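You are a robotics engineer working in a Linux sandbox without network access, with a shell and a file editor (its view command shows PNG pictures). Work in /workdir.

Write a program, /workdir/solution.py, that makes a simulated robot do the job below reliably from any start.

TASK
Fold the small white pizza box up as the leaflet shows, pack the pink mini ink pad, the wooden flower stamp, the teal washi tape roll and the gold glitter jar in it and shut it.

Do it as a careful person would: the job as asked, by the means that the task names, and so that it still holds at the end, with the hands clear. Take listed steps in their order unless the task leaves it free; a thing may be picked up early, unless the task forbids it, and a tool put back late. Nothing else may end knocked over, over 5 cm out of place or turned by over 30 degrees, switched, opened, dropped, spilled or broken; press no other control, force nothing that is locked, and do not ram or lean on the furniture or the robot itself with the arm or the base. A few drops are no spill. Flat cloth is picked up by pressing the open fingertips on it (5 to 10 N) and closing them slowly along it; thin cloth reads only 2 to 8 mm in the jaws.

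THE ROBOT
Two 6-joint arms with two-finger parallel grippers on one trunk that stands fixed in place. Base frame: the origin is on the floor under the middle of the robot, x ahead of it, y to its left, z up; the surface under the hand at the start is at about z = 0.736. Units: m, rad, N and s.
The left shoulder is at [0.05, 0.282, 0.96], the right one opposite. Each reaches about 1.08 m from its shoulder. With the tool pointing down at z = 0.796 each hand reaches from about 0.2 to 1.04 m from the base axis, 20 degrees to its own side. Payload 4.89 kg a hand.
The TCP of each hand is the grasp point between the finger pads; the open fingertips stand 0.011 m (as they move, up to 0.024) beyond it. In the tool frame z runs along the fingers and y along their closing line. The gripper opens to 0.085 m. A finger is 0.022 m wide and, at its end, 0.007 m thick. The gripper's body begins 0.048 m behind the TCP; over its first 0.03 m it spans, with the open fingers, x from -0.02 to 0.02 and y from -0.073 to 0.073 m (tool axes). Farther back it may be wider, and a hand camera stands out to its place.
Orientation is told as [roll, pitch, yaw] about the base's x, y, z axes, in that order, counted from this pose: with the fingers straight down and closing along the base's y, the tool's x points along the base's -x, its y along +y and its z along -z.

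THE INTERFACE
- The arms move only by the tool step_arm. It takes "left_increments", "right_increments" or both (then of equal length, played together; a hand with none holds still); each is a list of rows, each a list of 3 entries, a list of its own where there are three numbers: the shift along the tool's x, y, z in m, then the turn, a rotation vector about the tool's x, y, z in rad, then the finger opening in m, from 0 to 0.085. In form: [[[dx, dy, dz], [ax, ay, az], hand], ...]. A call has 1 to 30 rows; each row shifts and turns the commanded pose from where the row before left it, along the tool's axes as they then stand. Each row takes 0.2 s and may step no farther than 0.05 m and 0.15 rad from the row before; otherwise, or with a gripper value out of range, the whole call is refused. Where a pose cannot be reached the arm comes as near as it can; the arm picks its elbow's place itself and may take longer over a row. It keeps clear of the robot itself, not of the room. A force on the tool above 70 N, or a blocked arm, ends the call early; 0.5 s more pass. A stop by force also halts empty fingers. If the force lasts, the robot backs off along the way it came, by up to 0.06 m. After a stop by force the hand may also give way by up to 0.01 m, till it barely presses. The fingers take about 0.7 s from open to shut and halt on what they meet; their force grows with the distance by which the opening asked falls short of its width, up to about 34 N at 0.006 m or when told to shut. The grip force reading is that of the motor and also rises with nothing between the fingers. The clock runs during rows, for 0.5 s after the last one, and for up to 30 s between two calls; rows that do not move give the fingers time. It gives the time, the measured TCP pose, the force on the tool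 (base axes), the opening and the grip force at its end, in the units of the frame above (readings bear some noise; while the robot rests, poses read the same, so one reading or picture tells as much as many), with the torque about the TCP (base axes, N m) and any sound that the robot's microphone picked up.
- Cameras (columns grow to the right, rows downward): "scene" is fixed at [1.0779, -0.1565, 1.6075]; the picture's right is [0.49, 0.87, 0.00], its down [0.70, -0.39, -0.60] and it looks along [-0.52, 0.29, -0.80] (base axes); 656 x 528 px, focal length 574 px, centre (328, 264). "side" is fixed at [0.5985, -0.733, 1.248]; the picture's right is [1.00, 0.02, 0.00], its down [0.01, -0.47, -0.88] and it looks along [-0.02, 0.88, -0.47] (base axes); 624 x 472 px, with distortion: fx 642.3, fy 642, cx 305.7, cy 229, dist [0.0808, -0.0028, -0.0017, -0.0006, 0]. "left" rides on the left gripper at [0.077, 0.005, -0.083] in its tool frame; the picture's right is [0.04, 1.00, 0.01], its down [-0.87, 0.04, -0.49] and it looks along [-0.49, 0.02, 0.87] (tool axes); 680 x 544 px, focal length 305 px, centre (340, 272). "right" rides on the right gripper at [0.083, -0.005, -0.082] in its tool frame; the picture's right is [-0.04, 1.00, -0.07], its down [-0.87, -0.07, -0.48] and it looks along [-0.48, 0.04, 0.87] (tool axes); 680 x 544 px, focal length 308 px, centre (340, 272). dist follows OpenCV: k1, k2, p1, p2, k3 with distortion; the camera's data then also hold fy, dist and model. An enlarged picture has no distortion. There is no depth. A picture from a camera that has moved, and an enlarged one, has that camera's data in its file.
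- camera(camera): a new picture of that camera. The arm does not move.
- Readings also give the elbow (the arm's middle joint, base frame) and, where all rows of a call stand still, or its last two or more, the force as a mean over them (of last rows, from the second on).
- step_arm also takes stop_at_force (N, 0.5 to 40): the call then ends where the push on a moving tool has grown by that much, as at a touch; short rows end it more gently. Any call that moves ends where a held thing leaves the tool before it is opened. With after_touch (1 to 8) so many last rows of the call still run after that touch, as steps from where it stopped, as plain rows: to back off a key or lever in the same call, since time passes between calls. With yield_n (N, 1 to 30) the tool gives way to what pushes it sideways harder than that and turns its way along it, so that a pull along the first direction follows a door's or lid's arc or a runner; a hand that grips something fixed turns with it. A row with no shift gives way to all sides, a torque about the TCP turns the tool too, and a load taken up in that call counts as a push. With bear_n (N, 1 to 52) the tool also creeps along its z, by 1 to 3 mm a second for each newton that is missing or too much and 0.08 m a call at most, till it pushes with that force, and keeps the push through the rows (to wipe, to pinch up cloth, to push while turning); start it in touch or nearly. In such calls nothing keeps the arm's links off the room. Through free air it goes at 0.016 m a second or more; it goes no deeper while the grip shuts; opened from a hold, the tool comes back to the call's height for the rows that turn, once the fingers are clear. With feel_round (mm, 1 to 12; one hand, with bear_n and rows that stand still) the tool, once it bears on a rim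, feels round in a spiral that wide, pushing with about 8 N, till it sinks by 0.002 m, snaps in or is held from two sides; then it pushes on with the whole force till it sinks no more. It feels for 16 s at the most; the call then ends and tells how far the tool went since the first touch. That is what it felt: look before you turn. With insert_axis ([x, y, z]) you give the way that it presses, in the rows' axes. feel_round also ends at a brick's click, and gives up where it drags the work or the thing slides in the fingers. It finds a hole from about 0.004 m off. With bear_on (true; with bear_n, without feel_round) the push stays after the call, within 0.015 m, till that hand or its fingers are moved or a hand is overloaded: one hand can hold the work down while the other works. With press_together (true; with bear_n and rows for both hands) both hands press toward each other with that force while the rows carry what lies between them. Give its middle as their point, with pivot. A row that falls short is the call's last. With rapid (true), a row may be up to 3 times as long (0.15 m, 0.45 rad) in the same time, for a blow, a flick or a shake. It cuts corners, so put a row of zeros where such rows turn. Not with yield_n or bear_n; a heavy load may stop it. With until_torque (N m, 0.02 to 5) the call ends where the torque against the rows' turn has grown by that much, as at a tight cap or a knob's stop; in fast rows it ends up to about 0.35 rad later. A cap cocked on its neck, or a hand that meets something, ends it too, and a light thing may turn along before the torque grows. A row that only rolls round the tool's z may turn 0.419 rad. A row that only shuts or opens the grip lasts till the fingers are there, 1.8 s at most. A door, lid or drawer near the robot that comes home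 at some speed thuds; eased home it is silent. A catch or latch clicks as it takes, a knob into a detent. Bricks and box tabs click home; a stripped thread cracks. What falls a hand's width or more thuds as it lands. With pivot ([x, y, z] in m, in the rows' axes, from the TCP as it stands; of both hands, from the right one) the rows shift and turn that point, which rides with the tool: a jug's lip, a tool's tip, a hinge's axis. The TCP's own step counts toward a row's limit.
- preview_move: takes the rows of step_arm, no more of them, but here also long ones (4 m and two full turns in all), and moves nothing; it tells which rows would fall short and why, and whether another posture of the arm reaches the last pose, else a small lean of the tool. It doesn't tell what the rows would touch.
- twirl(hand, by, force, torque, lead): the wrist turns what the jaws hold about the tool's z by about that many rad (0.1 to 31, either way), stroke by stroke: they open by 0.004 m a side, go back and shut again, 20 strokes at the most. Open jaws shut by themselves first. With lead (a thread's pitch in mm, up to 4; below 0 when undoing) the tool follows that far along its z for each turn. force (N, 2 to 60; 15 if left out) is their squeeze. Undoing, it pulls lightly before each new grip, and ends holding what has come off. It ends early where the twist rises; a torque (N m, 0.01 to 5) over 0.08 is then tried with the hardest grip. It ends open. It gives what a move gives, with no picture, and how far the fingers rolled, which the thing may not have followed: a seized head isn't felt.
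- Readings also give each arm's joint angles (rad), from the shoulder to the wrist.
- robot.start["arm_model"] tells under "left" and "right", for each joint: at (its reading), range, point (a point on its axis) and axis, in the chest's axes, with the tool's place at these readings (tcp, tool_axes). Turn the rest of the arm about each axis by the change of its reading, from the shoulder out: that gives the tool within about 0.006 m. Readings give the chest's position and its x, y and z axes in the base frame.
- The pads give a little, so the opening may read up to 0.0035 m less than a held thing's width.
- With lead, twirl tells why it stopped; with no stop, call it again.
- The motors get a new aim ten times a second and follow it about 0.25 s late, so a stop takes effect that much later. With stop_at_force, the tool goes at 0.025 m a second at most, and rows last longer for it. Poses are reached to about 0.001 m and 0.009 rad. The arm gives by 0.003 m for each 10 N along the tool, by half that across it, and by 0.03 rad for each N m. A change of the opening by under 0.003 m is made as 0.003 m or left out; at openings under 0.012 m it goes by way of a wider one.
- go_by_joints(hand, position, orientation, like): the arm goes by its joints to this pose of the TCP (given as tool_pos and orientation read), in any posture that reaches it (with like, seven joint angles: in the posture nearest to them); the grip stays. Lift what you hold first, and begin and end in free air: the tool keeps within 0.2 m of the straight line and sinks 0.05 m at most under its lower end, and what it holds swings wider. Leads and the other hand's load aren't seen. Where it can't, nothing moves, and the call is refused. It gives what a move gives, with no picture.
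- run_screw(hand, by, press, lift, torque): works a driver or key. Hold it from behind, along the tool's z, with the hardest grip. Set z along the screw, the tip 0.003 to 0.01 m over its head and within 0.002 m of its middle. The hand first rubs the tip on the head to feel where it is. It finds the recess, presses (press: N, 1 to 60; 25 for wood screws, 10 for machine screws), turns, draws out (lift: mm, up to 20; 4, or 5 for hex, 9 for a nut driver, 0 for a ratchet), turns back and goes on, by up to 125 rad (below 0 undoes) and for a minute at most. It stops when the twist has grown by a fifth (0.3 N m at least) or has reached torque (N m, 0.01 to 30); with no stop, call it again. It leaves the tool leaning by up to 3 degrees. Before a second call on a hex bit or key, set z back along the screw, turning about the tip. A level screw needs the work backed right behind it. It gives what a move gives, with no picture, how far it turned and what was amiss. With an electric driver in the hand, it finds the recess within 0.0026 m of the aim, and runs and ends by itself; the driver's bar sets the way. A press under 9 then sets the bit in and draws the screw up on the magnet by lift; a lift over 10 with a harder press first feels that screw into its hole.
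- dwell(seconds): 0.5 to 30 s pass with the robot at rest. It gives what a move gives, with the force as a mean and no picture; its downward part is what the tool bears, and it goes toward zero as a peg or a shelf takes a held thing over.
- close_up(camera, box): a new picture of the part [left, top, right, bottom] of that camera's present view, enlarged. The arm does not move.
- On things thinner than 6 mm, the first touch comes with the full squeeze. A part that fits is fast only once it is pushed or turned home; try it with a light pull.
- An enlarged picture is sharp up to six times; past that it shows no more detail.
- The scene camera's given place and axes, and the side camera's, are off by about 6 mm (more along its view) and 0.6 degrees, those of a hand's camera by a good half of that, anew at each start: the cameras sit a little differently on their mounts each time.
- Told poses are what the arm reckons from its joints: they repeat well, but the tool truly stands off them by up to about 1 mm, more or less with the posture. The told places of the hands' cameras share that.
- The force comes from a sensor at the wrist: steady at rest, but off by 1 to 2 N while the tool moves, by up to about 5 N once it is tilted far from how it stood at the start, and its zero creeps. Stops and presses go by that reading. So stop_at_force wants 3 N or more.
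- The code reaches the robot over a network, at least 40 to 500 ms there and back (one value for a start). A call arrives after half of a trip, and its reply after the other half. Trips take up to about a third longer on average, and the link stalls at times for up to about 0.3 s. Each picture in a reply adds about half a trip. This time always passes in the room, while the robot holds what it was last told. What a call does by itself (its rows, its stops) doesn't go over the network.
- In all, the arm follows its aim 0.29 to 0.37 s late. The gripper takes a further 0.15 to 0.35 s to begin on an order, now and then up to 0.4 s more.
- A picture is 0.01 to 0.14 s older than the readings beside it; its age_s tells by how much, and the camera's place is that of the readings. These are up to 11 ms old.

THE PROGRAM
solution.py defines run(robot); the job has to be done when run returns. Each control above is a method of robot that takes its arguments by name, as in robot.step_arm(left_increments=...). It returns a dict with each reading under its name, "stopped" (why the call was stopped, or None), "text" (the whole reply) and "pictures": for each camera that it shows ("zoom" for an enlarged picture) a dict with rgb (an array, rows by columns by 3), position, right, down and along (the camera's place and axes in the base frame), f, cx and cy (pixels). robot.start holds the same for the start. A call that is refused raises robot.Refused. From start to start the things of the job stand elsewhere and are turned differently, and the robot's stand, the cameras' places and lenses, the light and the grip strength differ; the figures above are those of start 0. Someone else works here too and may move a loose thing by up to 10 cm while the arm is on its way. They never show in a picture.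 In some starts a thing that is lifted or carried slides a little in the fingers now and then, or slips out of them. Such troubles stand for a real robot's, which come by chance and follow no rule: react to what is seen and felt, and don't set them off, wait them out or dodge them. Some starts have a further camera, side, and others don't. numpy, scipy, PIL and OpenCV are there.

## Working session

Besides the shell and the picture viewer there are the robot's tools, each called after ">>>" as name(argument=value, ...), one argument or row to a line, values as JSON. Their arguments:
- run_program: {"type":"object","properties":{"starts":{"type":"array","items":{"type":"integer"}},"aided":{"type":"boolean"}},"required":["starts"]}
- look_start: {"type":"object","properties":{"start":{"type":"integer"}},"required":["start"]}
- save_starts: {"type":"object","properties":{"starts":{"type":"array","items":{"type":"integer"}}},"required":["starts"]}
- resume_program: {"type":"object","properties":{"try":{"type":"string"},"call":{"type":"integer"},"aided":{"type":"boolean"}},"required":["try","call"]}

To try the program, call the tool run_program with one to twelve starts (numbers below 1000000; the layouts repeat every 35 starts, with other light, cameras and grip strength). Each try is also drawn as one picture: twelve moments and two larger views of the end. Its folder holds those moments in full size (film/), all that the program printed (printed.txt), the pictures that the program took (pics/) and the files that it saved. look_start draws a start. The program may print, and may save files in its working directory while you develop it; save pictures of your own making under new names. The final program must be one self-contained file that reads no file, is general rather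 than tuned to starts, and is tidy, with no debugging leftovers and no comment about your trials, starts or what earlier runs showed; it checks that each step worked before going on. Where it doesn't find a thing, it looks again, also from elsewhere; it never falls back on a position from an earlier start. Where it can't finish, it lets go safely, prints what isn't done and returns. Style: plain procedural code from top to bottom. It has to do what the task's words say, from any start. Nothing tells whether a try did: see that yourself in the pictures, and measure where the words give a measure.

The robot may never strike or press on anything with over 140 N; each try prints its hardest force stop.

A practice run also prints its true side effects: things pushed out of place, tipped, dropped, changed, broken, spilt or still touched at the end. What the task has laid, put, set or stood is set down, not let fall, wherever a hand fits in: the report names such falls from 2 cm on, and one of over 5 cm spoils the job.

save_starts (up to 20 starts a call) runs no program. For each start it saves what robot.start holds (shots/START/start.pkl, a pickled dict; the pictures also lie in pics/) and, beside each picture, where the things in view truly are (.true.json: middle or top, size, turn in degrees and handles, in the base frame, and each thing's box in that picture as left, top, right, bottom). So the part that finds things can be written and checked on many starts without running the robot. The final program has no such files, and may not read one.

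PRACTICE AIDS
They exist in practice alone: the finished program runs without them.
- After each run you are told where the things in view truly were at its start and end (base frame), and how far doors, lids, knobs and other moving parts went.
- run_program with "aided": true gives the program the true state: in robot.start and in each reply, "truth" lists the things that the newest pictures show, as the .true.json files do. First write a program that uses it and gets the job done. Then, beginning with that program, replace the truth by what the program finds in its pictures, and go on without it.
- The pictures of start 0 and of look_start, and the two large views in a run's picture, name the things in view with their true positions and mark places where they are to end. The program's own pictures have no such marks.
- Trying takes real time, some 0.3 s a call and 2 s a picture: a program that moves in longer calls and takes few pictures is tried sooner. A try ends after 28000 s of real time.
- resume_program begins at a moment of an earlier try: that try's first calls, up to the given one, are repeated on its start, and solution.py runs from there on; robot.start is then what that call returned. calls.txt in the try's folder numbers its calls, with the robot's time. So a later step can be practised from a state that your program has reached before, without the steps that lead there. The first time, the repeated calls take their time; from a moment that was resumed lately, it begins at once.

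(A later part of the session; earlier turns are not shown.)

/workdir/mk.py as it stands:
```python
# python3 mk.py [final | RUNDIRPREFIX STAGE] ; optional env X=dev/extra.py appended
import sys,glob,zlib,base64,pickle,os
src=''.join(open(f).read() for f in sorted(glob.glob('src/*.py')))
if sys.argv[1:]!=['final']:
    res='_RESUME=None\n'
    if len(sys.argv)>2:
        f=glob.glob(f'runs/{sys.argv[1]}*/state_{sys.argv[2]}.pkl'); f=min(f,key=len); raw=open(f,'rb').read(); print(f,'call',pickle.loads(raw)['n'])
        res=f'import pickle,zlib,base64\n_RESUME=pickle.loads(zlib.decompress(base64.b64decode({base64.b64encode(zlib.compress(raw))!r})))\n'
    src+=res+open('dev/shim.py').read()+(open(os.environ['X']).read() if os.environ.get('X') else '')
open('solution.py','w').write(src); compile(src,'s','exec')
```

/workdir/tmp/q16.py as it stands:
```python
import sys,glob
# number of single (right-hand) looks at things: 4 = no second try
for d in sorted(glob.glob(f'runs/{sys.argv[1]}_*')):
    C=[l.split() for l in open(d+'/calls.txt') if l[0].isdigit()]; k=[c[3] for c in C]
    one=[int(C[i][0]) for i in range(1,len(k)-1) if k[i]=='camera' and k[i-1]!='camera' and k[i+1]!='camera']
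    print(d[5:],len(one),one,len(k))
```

```bash
cd /workdir && python3 mk.py final && md5sum solution.py; for s in 192 194; do echo "## $s"; grep -n -i "left the\|leav\|thud\|stopped\|slip\|held" runs/076_start$s/log.txt | tail -12 | cut -c1-220; done; python3 tmp/q16.py 076; python3 - <<'EOF'
import difflib
def L(d):
    C=[l.split() for l in open(d+'/calls.txt') if l[0].isdigit()]
    return C
a=L('runs/075_start169'); b=L('runs/076_start169')
def segs(C):
    out=[];n=0;t0=0
    for i,c in enumerate(C):
        if c[3]=='camera':
            if n: out.append((int(c[0]),n,round(float(c[1])-t0)))
            n=0;t0=float(c[1])
        else: n+=1
    return out
print(segs(a)); print(segs(b))
EOF
grep -n "== stage" runs/076_start169/log.txt | cut -c1-100
```

```text
02bd2a4fd1cb8ca3652e136770a56342  solution.py
## 192
7:[48 102s] >> ['stopped in row 3 (left hand): the held thing left the tool; the commanded pose is now the measured one'
9:[62 148s] >> ['stopped in row 3 (left hand): the held thing left the tool; the commanded pose is now the measured one'
12:[78 187s] >> ['stopped in row 3 (right hand): the held thing left the tool; the commanded pose is now the measured one
14:[93 235s] >> ['stopped in row 3 (right hand): the held thing left the tool; the commanded pose is now the measured one
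17:[114 288s] >> ['stopped in row 3 (right hand): the held thing left the tool; the commanded pose is now the measured one
20:[135 340s] >> ['stopped in row 3 (left hand): the held thing left the tool; the commanded pose is now the measured one'
35:[235 575s] >> ['stopped in row 3 (left hand): the held thing left the tool; the commanded pose is now the measured one'
37:[249 622s] >> ['stopped in row 3 (left hand): the held thing left the tool; the commanded pose is now the measured one'
40:[266 661s] >> ['stopped in row 3 (right hand): the held thing left the tool; the commanded pose is now the measured one
42:[280 708s] >> ['stopped in row 3 (right hand): the held thing left the tool; the commanded pose is now the measured one
## 194
10:[80 186s] >> ['stopped in row 3 (left hand): the held thing left the tool; the commanded pose is now the measured one'
13:[96 224s] >> ['stopped in row 3 (right hand): the held thing left the tool; the commanded pose is now the measured one
15:[110 271s] >> ['stopped in row 3 (right hand): the held thing left the tool; the commanded pose is now the measured one
18:[132 326s] >> ['stopped in row 3 (right hand): the held thing left the tool; the commanded pose is now the measured one
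21:[153 379s] >> ['stopped in row 3 (left hand): the held thing left the tool; the commanded pose is now the measured one'
26:[170 412s] >> ['stopped in row 3 (right hand): the held thing left the tool; the commanded pose is now the measured one
28:[193 466s] >> ['stopped in row 2 (right hand): the held thing left the tool; the commanded pose is now the measured one
38:[259 633s] >> ['stopped in row 3 (left hand): the held thing left the tool; the commanded pose is now the measured one'
40:[273 680s] >> ['stopped in row 3 (left hand): the held thing left the tool; the commanded pose is now the measured one'
43:[289 720s] >> ['stopped in row 3 (right hand): the held thing left the tool; the commanded pose is now the measured one
45:[303 767s] >> ['stopped in row 3 (right hand): the held thing left the tool; the commanded pose is now the measured one
62:[373 947s] >> ['stopped in row 6 (right hand): the held thing left the tool; the commanded pose is now the measured one
076_start169 6 [361, 382, 401, 420, 432, 436] 479
076_start192 4 [347, 366, 385, 405] 448
076_start194 5 [368, 384, 405, 425, 444] 486
[(3, 2, 4), (7, 2, 4), (11, 2, 4), (23, 10, 34), (37, 12, 28), (52, 13, 29), (67, 13, 23), (84, 15, 35), (98, 12, 45), (115, 15, 35), (130, 13, 46), (151, 19, 50), (172, 19, 50), (188, 14, 32), (219, 29, 60), (252, 31, 64), (271, 17, 70), (276, 3, 4), (292, 14, 35), (306, 12, 45), (322, 14, 35), (336, 12, 44), (351, 13, 32), (364, 11, 29), (372, 6, 17), (377, 3, 8), (382, 3, 5), (387, 3, 5), (394, 5, 31), (400, 4, 18), (413, 12, 40), (419, 4, 18), (433, 13, 42), (439, 4, 18), (452, 12, 38), (458, 4, 18), (473, 14, 43), (497, 22, 63)]
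[(3, 2, 4), (7, 2, 4), (11, 2, 4), (23, 10, 34), (36, 11, 30), (49, 11, 25), (61, 10, 20), (78, 15, 36), (92, 12, 45), (109, 15, 35), (124, 13, 46), (145, 19, 50), (166, 19, 50), (182, 14, 33), (214, 30, 64), (233, 17, 70), (237, 2, 3), (253, 14, 36), (267, 12, 44), (283, 14, 35), (297, 12, 46), (313, 14, 33), (327, 12, 30), (335, 6, 17), (340, 3, 8), (344, 2, 4), (349, 3, 5), (354, 3, 30), (361, 5, 19), (376, 14, 42), (382, 4, 18), (395, 12, 42), (401, 4, 18), (414, 12, 39), (420, 4, 18), (426, 5, 23), (432, 4, 18), (436, 3, 11), (450, 13, 42), (474, 22, 63)]
1:[0 0s] == stage 1 find_blank () [  0.   0. 740. -90.]
3:[24 46s] == stage 2 turn_blank () [515.3  68.7 731.2   4.3]
8:[62 121s] == stage 3 fold_panel (('side', 1), 1, (76.5,  [481.7  74.2 731.2 -84.6]
13:[93 202s] == stage 4 fold_panel (('side', -1), -1, (-76. [482.4  78.2 731.2 -83.9]
18:[125 284s] == stage 5 fold_ears (-1,) [484.1  73.6 731.2 -84.4]
21:[146 335s] == stage 6 fold_ears (1,) [484.5  73.5 731.2 -84.5]
24:[167 385s] == stage 7 make_room_for ('front', ['floor', 'fro [484.8  74.2 731.2 -84.4]
26:[167 385s] == stage 8 fold_front () [484.8  74.2 731.2 -84.4]
30:[215 483s] == stage 9 make_room_for ('lid', ['back', 'lid',  [491.   74.7 731.2 -84.5]
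32:[215 483s] == stage 10 fold_back_wall () [491.   74.7 731.2 -84.5]
34:[238 556s] == stage 11 fold_panel (('wing', 1), 1, (72.35, [490.6  74.5 731.2 -84.5]
39:[268 638s] == stage 12 fold_panel (('wing', -1), -1, (-72. [490.9  78.  731.2 -84.3]
44:[298 718s] == stage 13 fold_panel ('flap', -1, (-15, 273.7 [492.   76.  731.2 -84.6]
47:[328 782s] == stage 14 make_room_for ('packing', ['floor', (' [491.8  75.8 731.2 -84.5]
49:[328 782s] == stage 15 tip_back () [491.8  75.8 731.2 -84.5]
51:[336 800s] == stage 16 pack_things () [490.   75.3 731.2 -84.5]
88:[451 1136s] == stage 17 shut_box () [490.   75.1 731.2 -84.4]
```

```bash
cd /workdir && sed -n 1,520p tmp/final_075.py
```

```text
"""Fold the pizza box, pack the four craft things into it and shut it.

Lengths are in mm and angles in degrees. Box coordinates have their origin on the table under the
middle of the box floor, with x to the right, y toward the lid and z up.
A hand is named by its side of the box: -1 is left and +1 is right.
"""
import re
from contextlib import suppress
from functools import partial
from itertools import product

import cv2
import numpy as np
from scipy import ndimage
from scipy.optimize import least_squares
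from scipy.spatial.transform import Rotation

LEFT, RIGHT = -1, 1
HANDS = {LEFT: 'left', RIGHT: 'right'}
OPEN = 85.0
WRIST_LENGTH = 242.0
WRIST_NEAREST, WRIST_FARTHEST = 300.0, 895.0
HAND_CAMERA = np.array([80.0, 0.0, -82.0])
UP = np.array([0.0, 0.0, 1.0])

state = {}


class Unfinished(Exception):
    """A step cannot be completed."""


class Blocked(Exception):
    """An arm was stopped or fell short of its aim."""


# ---------------------------------------------------------------- geometry

def cos(angle):
    return np.cos(np.radians(angle))


def sin(angle):
    return np.sin(np.radians(angle))


def turn(axis, angle):
    return Rotation.from_rotvec(np.radians(angle) * np.asarray(axis, float)).as_matrix()


def heading(angle):
    return np.array([cos(angle), sin(angle), 0.0])


def bearing(vector):
    return np.degrees(np.arctan2(vector[..., 1], vector[..., 0]))


def wrap(angle, period=360):
    return (angle + period / 2) % period - period / 2


def length(vector):
    return np.linalg.norm(vector, axis=-1)


def to_world(points, pose=None):
    """Box coordinates to the base frame; a pose is (x, y, table height, yaw)."""
    pose = state['box'] if pose is None else pose
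    return np.asarray(points, float) @ turn(UP, pose[3]).T + pose[:3]


def to_box(points):
    return (np.asarray(points, float) - state['box'][:3]) @ turn(UP, state['box'][3])


def tool_axes(azimuth, lean=0.0, roll=0.0):
    """Tool orientation: the side without the camera faces the azimuth, and the tip leans that way."""
    return turn(UP, azimuth) @ turn((0, 1, 0), -lean) @ turn((1, 0, 0), roll) @ np.diag([-1.0, 1.0, -1.0])


def tip_offset(gap, spot=(0, 0)):
    """From the TCP to a spot at the level of the fingertips, in tool axes."""
    return np.array([*spot, np.interp(gap, [20, 35, 50, 70, 85], [24, 23, 21, 16.3, 11])])


def world_pose(point, gap, azimuth, lean=0.0, roll=0.0, spot=(0, 0)):
    """The pose (TCP, axes, opening) that puts a spot of the fingertips on a point."""
    axes = tool_axes(azimuth, lean, roll)
    return np.asarray(point, float) - axes @ tip_offset(gap, spot), axes, gap


def box_pose(point, gap, azimuth, lean=0.0, roll=0.0, spot=(0, 0)):
    return world_pose(to_world(point), gap, azimuth + state['box'][3], lean, roll, spot)


def inward(hand):
    """The box azimuth at which a hand faces the box from its own side."""
    return 90 + 90 * hand


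# ---------------------------------------------------------------- moving the arms

def call(control, **arguments):
    reply = getattr(state['robot'], control)(**arguments)
    if 'left_tool_pos' in reply:
        state['reading'] = reply
    state['clicks'] += sum(line.count('click') for line in reply['text'].split('\n') if line.startswith('heard'))
    return reply


def reading(hand, name):
    return np.array(state['reading'][f'{HANDS[hand]}_{name}'], float)


def grip_width(hand):
    return 1000 * float(reading(hand, 'grip_width'))


def measured(hand):
    axes = Rotation.from_euler('xyz', reading(hand, 'orientation')).as_matrix() @ tool_axes(0)
    return 1000 * reading(hand, 'tool_pos'), axes


def fingertip(hand, spot=(0, 0)):
    tcp, axes = measured(hand)
    return tcp + axes @ tip_offset(state['aims'][hand][2], spot)


def off_aim(hand):
    return length(measured(hand)[0] - state['aims'][hand][0])


def aim_at_measured(hand):
    state['aims'][hand] = (*measured(hand), state['aims'][hand][2])


def swing(start, end):
    """The turn about the vertical, by way of the robot's front, and the tilt that lead from one pose to another."""
    before, after = (wrap(bearing(pose[1][:, 1]) - 100) for pose in (start, end))
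    return after - before, np.degrees(Rotation.from_matrix(start[1].T @ turn(UP, before - after) @ end[1]).as_rotvec())


def blend(start, end, share):
    yaw, tilt = swing(start, end)
    return start[0] + share * (end[0] - start[0]), turn(UP, share * yaw) @ start[1] @ turn(tilt, share), end[2]


def increment(start, end):
    return [(start[1].T @ (end[0] - start[0]) / 1000).tolist(),
            Rotation.from_matrix(start[1].T @ end[1]).as_rotvec().tolist(), float(end[2]) / 1000]


def in_rows(paths, step):
    """The hands' paths cut into rows of at most step mm."""
    rows = {hand: [state['aims'][hand]] for hand in paths}
    for poses in zip(*paths.values()):
        legs = [(rows[hand][-1], pose) for hand, pose in zip(paths, poses)]
        count = int(max(max(length(b[0] - a[0]) / step, length(np.r_[swing(a, b)]) / 7) for a, b in legs)) + 1
        for hand, pose in zip(paths, poses):
            rows[hand] += [blend(rows[hand][-1], pose, (k + 1) / count) for k in range(count)]
    return {hand: poses[1:] for hand, poses in rows.items()}


def move_hands(paths, step=40, wait=0, **guard):
    """Takes each hand through its poses, then stands still for wait rows.

    Two fingers that leave the card count as a lost hold and end a call, so such a stop is gone on from.
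    """
    rows = in_rows({hand: [*poses, *poses[-1:] * wait] for hand, poses in paths.items()}, step)
    while any(rows.values()):
        increments = {f'{HANDS[hand]}_increments': list(map(increment, [state['aims'][hand]] + poses, poses[:30]))
                      for hand, poses in rows.items()}
        reply = call('step_arm', **increments, **guard)
        stop = reply['stopped'] or ('out of reach' if 'out of reach' in reply['text'] else '')
        row, count = re.search(r'row (\d+)', stop), max(map(len, rows.values()))
        done = int(row.group(1)) if row else min(count, 30)
        state['aims'].update({hand: poses[done - 1] for hand, poses in rows.items()})
        rows = {hand: poses[done:] for hand, poses in rows.items()}
        if not stop and any(off_aim(hand) > 30 for hand in rows):
            stop = 'an arm fell short'
        if stop:
            rest = {hand: [aim] + rows.get(hand, [aim] * (count - done)) for hand, aim in state['aims'].items()}
            for hand in HANDS:
                aim_at_measured(hand)
            if 'held thing' not in stop or state['carrying']:
                raise Blocked(stop)
            rows = in_rows(rest, step)


def move(hand, *poses, **options):
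    move_hands({hand: poses}, **options)


def set_gap(hand, gap, wait=3):
    move(hand, (*state['aims'][hand][:2], gap), wait=wait)


def raised(pose, height):
    """The pose lifted until its fingertips are at least so high over the table."""
    tcp, axes, gap = pose
    return tcp + UP * max(0, state['box'][2] + height - (tcp + axes @ tip_offset(gap))[2]), axes, gap


def travel(targets, height=70):
    """Goes up, across at no less than the height, and feels its way down to the targets."""
    move_hands({hand: [raised(state['aims'][hand], height), raised(pose, height)]
                for hand, pose in targets.items()}, wait=3)
    for hand in targets:
        if off_aim(hand) > 1:
            aim_at_measured(hand)
    if any(length(pose[0] - state['aims'][hand][0]) > 0.5 for hand, pose in targets.items()):
        move_hands({hand: [pose] for hand, pose in targets.items()}, step=10, stop_at_force=7)


def arm_base(hand):
    return np.array([60.0, -420.0 * hand, 960.0])


def out_of_reach(hand, wrists):
    """By how much wrist places lie too near to or too far from the arm's base."""
    distance = length(wrists[..., :2] - arm_base(hand)[:2])
    return np.maximum(WRIST_NEAREST - distance, distance - WRIST_FARTHEST).clip(0)


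def wrist_of(pose):
    return pose[0] - WRIST_LENGTH * pose[1][:, 2]


def within_reach(hand, pose):
    """The pose shifted level until the arm can take it."""
    wrist = wrist_of(pose) - arm_base(hand)
    distance = length(wrist[:2])
    allowed = np.clip(distance, WRIST_NEAREST, np.sqrt(WRIST_FARTHEST ** 2 - 1.2 * wrist[2] ** 2))
    return pose[0] + (allowed - distance) * heading(bearing(wrist)), pose[1], pose[2]


def stand_back(hand):
    """Takes a hand out of the other's way."""
    travel({hand: within_reach(hand, box_pose((200 * hand, -20, 220), OPEN, inward(hand), 20))}, 110)


def press(hand, pose_at, depth, force):
    """Pushes in by the depth, or less where the arm is stiff enough to reach the force sooner; tells how far."""
    free = reading(hand, 'ft_force')
    move(hand, pose_at(0.6 * depth), step=3, wait=2)
    depth *= np.clip(0.6 * force / (length(reading(hand, 'ft_force') - free) + 0.1), 0.6, 1)
    move(hand, pose_at(depth), step=3, wait=1)
    return depth


def graze(hand, pose_at):
    """Lowers an open finger until it just feels the table; tells the height that it is then aimed at."""
    free = reading(hand, 'ft_force')
    for z in (0.6, -0.1, -0.8, -1.5):
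        move(hand, pose_at(z), step=3)
        if (measured(hand)[0] - state['aims'][hand][0])[2] > 3:
            raise Blocked('something is under the finger')
        if (reading(hand, 'ft_force') - free)[2] > 1.2:
            break
    return z


def hold_down(hand, x, y, gap=0, force=26, height=75):
    """Presses the flat card onto the table, leaning away to the hand's own side."""
    def finger(depth):
        return box_pose((x, y, 3 - depth), gap, inward(hand), 27, spot=(11, 0))

    travel({hand: finger(-6)}, 175 if state['folds']['back'] else height)
    press(hand, finger, force / 2, force)


# ---------------------------------------------------------------- model of the card

# Panel: parent, a point of its crease, the way it points when flat, and the cut edges of its right
# half, with the card to their left. Panels beside the middle line have a mirrored twin. The folds of
# the floor and the back wall count from the table, on which one of the two always lies.
MIDDLE_PANELS = {
    'floor': (None, (0, 81.6), -90, [[(23.5, -77.3), (23.5, -72.7), (60, -72.7), (60, -77.3), (23.5, -77.3)]]),
    'front': ('floor', (0, -81.6), -90, [[(78, -120.7), (78, -81.6)]]),
    'top': ('front', (0, -120.7), -90, [[(76, -127.3), (76, -120.7)]]),
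    'inner': ('top', (0, -127.3), -90, [[(0, -164), (23, -164)], [(25, -166.8), (58, -166.8)],
                                        [(60, -164), (71.5, -164), (74, -127.3)]]),
    'back': (None, (0, 81.6), 90, [[(76.3, 81.6), (76.3, 120.7)]]),
    'lid': ('back', (0, 120.7), 90, [[(72.3, 120.7), (72.3, 126.5)], [(72.3, 267), (72.3, 273.7)]]),
    'flap': ('lid', (0, 273.7), 90, [[(66.5, 273.7), (55, 304.5), (0, 304.5)]]),
}
TWIN_PANELS = {
    'side': ('floor', (76.5, 0), 0, [[(116, -78.2), (116, 78.2)]]),
    'front ear': ('side', (79.3, -78.2), -90,
                  [[(79.3, -80), (79.3, -128), (105, -128), (114.2, -107), (114.2, -80)]]),
    'back ear': ('side', (79.3, 78.2), 90,
                 [[(114.2, 80), (114.2, 105), (104.5, 124.3), (79.3, 124.3), (79.3, 80)]]),
    'wing': ('lid', (72.35, 200), 0,
             [[(72.3, 126.5), (80, 129), (88, 136), (95, 146), (103.5, 163), (103.5, 254.5), (72.3, 267)]]),
}
UNCUT_CORNERS = {'floor': [(76.5, -81.6), (76.5, 81.6)], 'side': [(76.5, -78.2), (76.5, 78.2)]}


def make_panel(name, parent, crease, way, cuts, mirrors):
    points, normals = [], []
    for line in cuts:
        for a, b in zip(np.array(line[:-1], float), np.array(line[1:], float)):
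            count = max(1, round(length(b - a) / 4))
            points += [[*(a + (b - a) * (k + 0.5) / count), 1.5] for k in range(count)]
            normals += [heading(bearing(b - a) - 90)] * count
    corners = [corner for line in cuts for corner in line] + UNCUT_CORNERS.get(name, [])
    flips = [np.array([m, 1.0, 1.0]) for m in mirrors]
    hull = cv2.convexHull(np.vstack([corners * f[:2] for f in flips]).astype(np.float32))[:, 0]
    return {'parent': parent, 'crease': (*crease, 1.5) * flips[0], 'axis': np.cross(heading(way) * flips[0], UP),
            'points': np.vstack([points * f for f in flips]), 'normals': np.vstack([normals * f for f in flips]),
            'hull': hull}


def make_panels():
    panels = {name: make_panel(name, *data, HANDS) for name, data in MIDDLE_PANELS.items()}
    for name, (parent, *data) in TWIN_PANELS.items():
        for side in HANDS:
            panels[name, side] = make_panel(name, (parent, side) if parent in TWIN_PANELS else parent, *data, [side])
    return panels


def both(*names):
    return [(name, side) for name in names for side in HANDS]


PANELS = make_panels()
SHOWN_BY = {'floor': both('side', 'back ear'), 'back': ['back', *both('wing')], 'lid': both('wing')}


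def panel_frames(pose, folds):
    """For each panel, the rotation and shift that take it from the flat blank to the base frame."""
    frames = {None: (turn(UP, pose[3]), pose[:3])}
    for name, panel in PANELS.items():
        rotation, shift = frames[name] = frames[panel['parent']]
        if folds.get(name):
            folded = rotation @ turn(panel['axis'], folds[name])
            frames[name] = folded, shift + (rotation - folded) @ panel['crease']
    return frames


# ---------------------------------------------------------------- seeing the box

MAP_CELL = 4.0
MAP_CORNER = np.array([0.0, -700.0])
MAP_SHAPE = (340, 400)
YELLOW = (0.5, 0.5, -1)


def project(view, points, mount=None):
    """Pixels of points; the mount is the small shift and turn by which the camera's data are off."""
    mount = state['mounts'][view['hand']] if mount is None else mount
    local = (points - view['eye']) @ (view['axes'].T @ turn(mount[3:], 1)) + mount[:3]
    return view['centre'] + view['focal'] * local[..., :2] / np.maximum(local[..., 2:], 1)


def make_view(hand, picture, tcp, axes, gap):
    """A hand camera's picture, cut off above the fingers."""
    view = {'hand': hand, 'eye': 1000 * np.array(picture['position']),
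            'axes': np.array([picture['right'], picture['down'], picture['along']]),
            'focal': np.array([picture['f'], picture.get('fy', picture['f'])]),
            'centre': np.array([picture['cx'], picture['cy']]) - 0.5}
    rgb = np.ascontiguousarray(picture['rgb'], np.float32)
    if picture.get('dist') is not None:
        matrix = np.vstack([np.column_stack([np.diag(view['focal']), view['centre']]), UP])
        rgb = cv2.undistort(rgb, matrix, np.array(picture['dist'], float))
    tips = np.array([tcp + axes @ tip_offset(gap, (11, side * (gap / 2 + 7))) for side in HANDS])
    view['rgb'] = rgb[:int(project(view, tips)[:, 1].min()) - 14]
    view['grey'] = cv2.GaussianBlur(view['rgb'].mean(2), (0, 0), 0.6)
    view['red'], _, view['blue'] = cv2.split(cv2.GaussianBlur(view['rgb'], (0, 0), 0.7))
    return view


def in_picture(view, pixels, margin=4):
    return ((pixels > margin) & (pixels < np.array(view['grey'].shape[::-1]) - 1 - margin)).all(-1)


def sample(image, pixels):
    flat = pixels.reshape(-1, pixels.shape[-2], 2).astype(np.float32)
    found = cv2.remap(image, flat, None, cv2.INTER_LINEAR, borderMode=cv2.BORDER_REPLICATE)
    return found.reshape(pixels.shape[:-1] + image.shape[2:])


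def hidden(points, eye, frames, own):
    """Which points lie behind another panel."""
    covered = np.zeros(len(points), bool)
    for name, panel in PANELS.items():
        rotation, shift = frames[name]
        local, source = (points - shift) @ rotation - 1.5 * UP, (eye - shift) @ rotation - 1.5 * UP
        crossing = local[:, 2] * source[2] < 0
        if name != own and crossing.any():
            local = local[crossing]
            hits = (local + (source - local) * local[:, 2:] / (local[:, 2:] - source[2]))[:, None, :2] - panel['hull']
            sides = np.roll(panel['hull'], -1, 0) - panel['hull']
            covered[crossing] |= (sides[:, 0] * hits[..., 1] - sides[:, 1] * hits[..., 0] > 0).all(1)
    return covered


def lies_flat(frame):
    return frame[0][2, 2] > cos(7)


def rim_in_view(view, frames, name):
    """A panel's visible rim: points on the flat blank, pixels, directions across it, and the cut's width in pixels."""
    panel, (rotation, shift) = PANELS[name], frames[name]
    points = panel['points'] + 1.5 * UP * lies_flat(frames[name])
    world = points @ rotation.T + shift
    pixels = project(view, world)
    along = project(view, world + np.cross(UP, panel['normals']) @ rotation.T) - pixels
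    outward = along[:, ::-1] * (-1, 1) / (length(along)[:, None] + 1e-9)
    rays = (view['eye'] - world) @ rotation
    width = 3 * view['focal'][0] * (rays * panel['normals']).sum(1) / length(rays) ** 2
    keep = in_picture(view, pixels) & (length(along) > 0.3) & ~hidden(world, view['eye'], frames, name)
    return points[keep], pixels[keep], outward[keep], width[keep]


def rims(views, pose, folds, names, offsets):
    """How clearly the named panels' rims show at offsets from where they should be, and how surely they must show.

    A flat panel ends in a step from warm white to a darker or cooler colour.
    A raised one shows its cut as a brown line, or just its outline.
    """
    frames = panel_frames(pose, folds)
    for view, name in product(views, names):
        points, pixels, outward, width = rim_in_view(view, frames, name)
        line = pixels[:, None] + offsets[:, None] * outward[:, None]
        aside = (outward[:, ::-1] * (-1, 1))[:, None]

        def tone(image, step):
            return 20 + sum(sample(view[image], line + step * outward[:, None] + k * aside) for k in range(-2, 3)) / 5

        if len(points):
            inner, outer = tone('grey', -1), tone('grey', 1)
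            if lies_flat(frames[name]):
                darker = (inner - outer) / inner.max(1, keepdims=True)
                cooler = tone('red', -1) / inner - tone('red', 1) / outer
                strength, sure = darker.clip(0) / 0.03 + cooler.clip(0) / 0.01, np.ones(len(points))
            else:
                red, blue = (np.array([tone(image, step) for step in (0, -3, 3)]) for image in ('red', 'blue'))
                dark, brown = (1 - values[0] / values[1:].min(0) for values in (blue, blue / red))
                outline = (width[:, None] < 1.5) * abs(inner - outer) / np.maximum(inner, outer) / 0.1
                strength, sure = np.max([dark / 0.08, brown / 0.05, outline], 0), np.interp(width, [0.8, 2], [0.3, 1])
            yield (view, name, points, pixels, outward), strength, sure


def rim_scores(views, pose, folds, names):
    """For each visible rim point, from 0 to 1, how well a picture shows it, and its weight."""
    found = [np.full((2, 1), 0.1)]
    for _, strength, sure in rims(views, pose, folds, names, np.array([-0.8, 0, 0.8])):
        found.append([1 - 1 / (1 + strength.max(1).clip(0) ** 2), sure])
    return np.hstack(found)


def rim_match(views, pose, folds, names):
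    shown, sure = rim_scores(views, pose, folds, names)
    return shown @ sure / (sure.sum() + 5)


def rim_edges(views, pose, folds, names, reach):
    """Pairs the rim points with the nearest clear edges in the pictures."""
    offsets, pairs = np.arange(-reach, reach + 0.1, 0.25), []
    for (view, name, points, pixels, outward), peaks, sure in rims(views, pose, folds, names, offsets):
        peaks *= (peaks == ndimage.maximum_filter1d(peaks, 7, 1)) & (abs(offsets) < reach)
        best = (np.tanh(peaks / 5) * np.exp(-(offsets / reach) ** 2)).argmax(1)
        weight = sure * (peaks[np.arange(len(best)), best] / 2 - 0.3).clip(0, 1)
        pairs.append((view, name, points, pixels + offsets[best, None] * outward, outward * weight[:, None]))
    return pairs


def fit_box(views, pose, names, height=False, mounts=False, reaches=(14, 8, 4, 2.5)):
    """Fits the box's pose and the named panels' folds to their rims; the height and the camera mounts may go along."""
    folds = dict(state['folds'])
    loose = [name for name in names if folds[name] > 10]
    spread = np.r_[30, 30, 10 * height, 10, [0.5] * len(loose), np.tile([3, 3, 6, 0.3, 0.3, 0.3], 2) * mounts]
    first = np.r_[pose, [folds[name] for name in loose], state['mounts'][LEFT], state['mounts'][RIGHT]]
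    change = np.zeros(np.count_nonzero(spread))

    def unpack(change):
        values = first.copy()
        values[spread > 0] += change * spread[spread > 0]
        return values[:4], {**folds, **dict(zip(loose, values[4:]))}, {LEFT: values[-12:-6], RIGHT: values[-6:]}

    def errors(change, pairs, scale):
        pose, folds, cameras = unpack(change)
        frames, off = panel_frames(pose, folds), [np.zeros(1)]
        for view, name, points, found, outward in pairs:
            pixels = project(view, points @ frames[name][0].T + frames[name][1], cameras[view['hand']])
            off.append(((pixels - found) * outward).sum(1))
        off = np.concatenate(off)
        return np.r_[np.sign(off) * scale * np.sqrt(np.log1p((off / scale) ** 2)), change]

    for reach in reaches:
        pairs = rim_edges(views, pose, folds, names, reach)
        change = least_squares(errors, change, args=(pairs, reach / 4), max_nfev=12).x
        pose, folds, state['mounts'] = unpack(change)
    return pose, folds, rim_match(views, pose, folds, names)


def map_points(height, fine=1):
    cells = (np.indices((MAP_SHAPE[0] * fine, MAP_SHAPE[1] * fine)).transpose(1, 2, 0) + 0.5) / fine - 0.5
    return np.dstack([MAP_CORNER + cells * MAP_CELL, np.full(cells.shape[:2], height)])


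def line_map(views, height):
    """Edges seen from above at a height: for each view and cell a complex number with twice their angle."""
    points, maps, weights = map_points(height, 2), [], []
    for view in views:
        pixels = project(view, points)
        grey = np.log(cv2.GaussianBlur(sample(view['grey'], pixels), (0, 0), 0.7) + 20)
        slope = np.gradient(grey, axis=0) + 1j * np.gradient(grey, axis=1)
        lines = ndimage.gaussian_filter(slope ** 2, 1) / (ndimage.gaussian_filter(abs(slope) ** 2, 1) + 0.015 ** 2)
        weight = in_picture(view, pixels) / length(points - view['eye']) ** 3
        maps.append(ndimage.uniform_filter(lines, 4)[1::2, 1::2])
        weights.append(weight[::2, ::2])
    return (np.array(maps) * weights).sum(0) / (np.sum(weights, 0) + 1e-15), np.sum(weights, 0) > 0


def box_candidates(views, names, yaws):
    """The poses anywhere on the table at which the level rims of the named panels match best."""
    table = state['box'][2]
```

```bash
cd /workdir && md5sum solution.py tmp/final_075.py runs/075_start166/solution.py; for s in 169 194; do echo "## $s"; sed -n '/== stage 16/,/== stage 17/p' runs/076_start$s/log.txt | sed 's/np.float64//g;s/array//g;s/  */ /g' | cut -c1-200; done
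```

```text
02bd2a4fd1cb8ca3652e136770a56342  solution.py
02bd2a4fd1cb8ca3652e136770a56342  tmp/final_075.py
02bd2a4fd1cb8ca3652e136770a56342  runs/075_start166/solution.py
## 169
[336 800s] == stage 16 pack_things () [490. 75.3 731.2 -84.5]
[350 816s] spot 400 i88/1 s87/2 g89/2 t86/1
[355 846s] look d [ 0.2 -0. 0. ] q0.85 | LS88 RS88 LBE84 RBE84 LFE90 RFE90 WT81 IW98 LW95 RW98 true [0.4 0.8 1.8] y-85 t0
[355 846s] spot 62
[355 846s] best_pose [490.2 75.3 731.2 -86. ]
[361 865s] spot 150 t90/0 s83/0 g88/1
[361 865s] footing 8.0
[361 865s] pack tape roll [ 8. 50. 41.8]
[377 908s] look d [-0.1 -0.1 -0. ] q0.86 | LS88 RS88 LBE84 RBE84 LFE90 RFE90 WT81 IW98 LW95 RW98 true [0.3 0.9 1.8] y-85 t0
[377 908s] spot 62 t78/1
[377 908s] best_pose [490. 75.2 731.2 -86. ]
[382 926s] spot 150 i89/1 s80/1 g86/1
[382 926s] footing 8.0
[382 926s] pack ink pad [ 8. 40. 47.]
[396 968s] look d [0. 0.3 0. ] q0.84 | LS88 RS88 LBE84 RBE84 LFE90 RFE90 WT81 IW98 LW95 RW98 true [0.6 0.9 1.8] y-85 t0
[396 968s] spot 62 t78/2 i70/3
[396 968s] best_pose [490.1 75.5 731.2 -86. ]
[401 986s] spot 150 s80/1 g89/1
[401 986s] footing 8.0
[401 986s] pack glitter jar [ 8. 50. 34.3]
[415 1024s] look d [-0.2 -0.3 0. ] q0.82 | LS88 RS88 LBE84 RBE84 LFE90 RFE90 WT81 IW98 LW95 RW98 true [0.3 1.1 1.8] y-85 t0
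[415 1024s] spot 62 t78/1 i75/4 g94/2
[415 1024s] best_pose [489.9 75.2 731.2 -86. ]
[420 1042s] spot 150 s80/0
[420 1042s] footing 8.0
[420 1042s] pack stamp [ 7.5 100. 32. ]
[423 1060s] >> ["stopped in row 5 (right hand): the force on the tool changed by as much as was asked; the commanded pos
[427 1065s] look d [ 0.3 0. -0. ] q0.83 | LS88 RS88 LBE84 RBE84 LFE90 RFE90 WT81 IW98 LW95 RW98 true [0.3 0.8 1.8] y-85 t0
[427 1065s] spot 62 t78/1 i74/3 g94/1
[427 1065s] best_pose [490.1 75.2 731.2 -86. ]
[432 1083s] spot 150 s78/0
[436 1094s] spot 150 s81/0
[436 1094s] footing 8.0
[436 1094s] pack stamp [ 7.4 105. 30.9]
[451 1136s] look d [-0.2 -0.2 0.1] q0.80 | LS88 RS88 LBE84 RBE84 LFE90 RFE90 WT81 IW98 LW95 RW98 true [0.2 1. 1.8] y-85 t0
[451 1136s] spot 62 t79/1 i75/4 s91/0 g94/1
[451 1136s] best_pose [490. 75.1 731.2 -86. ]
[451 1136s] == stage 17 shut_box () [490. 75.1 731.2 -84.4]
## 194
[344 857s] == stage 16 pack_things () [602.4 176.6 729.7 -81.8]
[358 876s] spot 400 g89/1 t84/4 i84/1 s81/2
[363 906s] look d [-0.3 -0.1 0. ] q0.86 | LS89 RS88 LBE84 RBE84 LFE90 RFE90 WT81 IW98 LW97 RW94 true [-0.5 -0. 2.3] y-82 t0
[363 906s] spot 62
[363 906s] best_pose [602.1 176.5 729.7 -86. ]
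[368 925s] spot 150 t88/3 s80/1 g93/2
[368 925s] footing 8.0
[368 925s] pack stamp [ 7.8 60. 36. ]
[373 947s] >> ['stopped in row 6 (right hand): the held thing left the tool; the commanded pose is now the measured one
[379 955s] look d [ 0.1 -0.1 -0. ] q0.87 | LS89 RS88 LBE84 RBE84 LFE90 RFE90 WT81 IW98 LW97 RW94 true [-0.5 -0.1 2.3] y-82 t0
[379 955s] spot 62
[379 955s] best_pose [602.2 176.5 729.7 -86. ]
[384 974s] spot 150 t88/2 s80/1 g93/1
[384 974s] footing 8.0
[384 974s] pack stamp [ 7.8 65. 36. ]
[399 1017s] look d [ 0.1 -0. 0.1] q0.85 | LS89 RS88 LBE84 RBE84 LFE90 RFE90 WT81 IW98 LW97 RW94 true [-0.6 -0.2 2.3] y-82 t0
[399 1017s] spot 62 s85/1
[399 1017s] best_pose [602.3 176.4 729.7 -86. ]
[405 1037s] spot 150 t88/3 i91/1 g92/2
[405 1037s] footing 8.0
[405 1037s] pack ink pad [ 7.7 75. 53. ]
[419 1081s] look d [-0. 0.1 0. ] q0.82 | LS89 RS88 LBE84 RBE84 LFE90 RFE90 WT81 IW98 LW97 RW94 true [-0.5 -0.2 2.3] y-82 t0
[419 1081s] spot 62 i79/1 s85/2
[419 1081s] best_pose [602.3 176.5 729.7 -86. ]
[425 1101s] spot 150 t91/2 g90/2
[425 1101s] footing 8.0
[425 1101s] pack tape roll [ 7.7 80. 43.2]
[439 1146s] look d [ 0.1 0. -0.1] q0.82 | LS89 RS88 LBE84 RBE84 LFE90 RFE90 WT81 IW98 LW97 RW94 true [-0.5 -0.3 2.3] y-82 t0
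[439 1146s] spot 62 t79/3 i78/1 s89/3
[439 1146s] best_pose [602.3 176.5 729.7 -86. ]
[444 1165s] spot 150 g92/2
[444 1165s] footing 8.0
[444 1165s] pack glitter jar [ 8. 50. 35.4]
[458 1207s] look d [-0.1 0. 0. ] q0.81 | LS89 RS88 LBE84 RBE84 LFE90 RFE90 WT81 IW98 LW97 RW94 true [-0.4 -0.1 2.3] y-82 t0
[458 1207s] spot 62 t79/3 i78/1 s89/3 g94/2
[458 1207s] best_pose [602.2 176.6 729.7 -86. ]
[458 1207s] == stage 17 shut_box () [602.2 176.6 729.7 -81.7]
```

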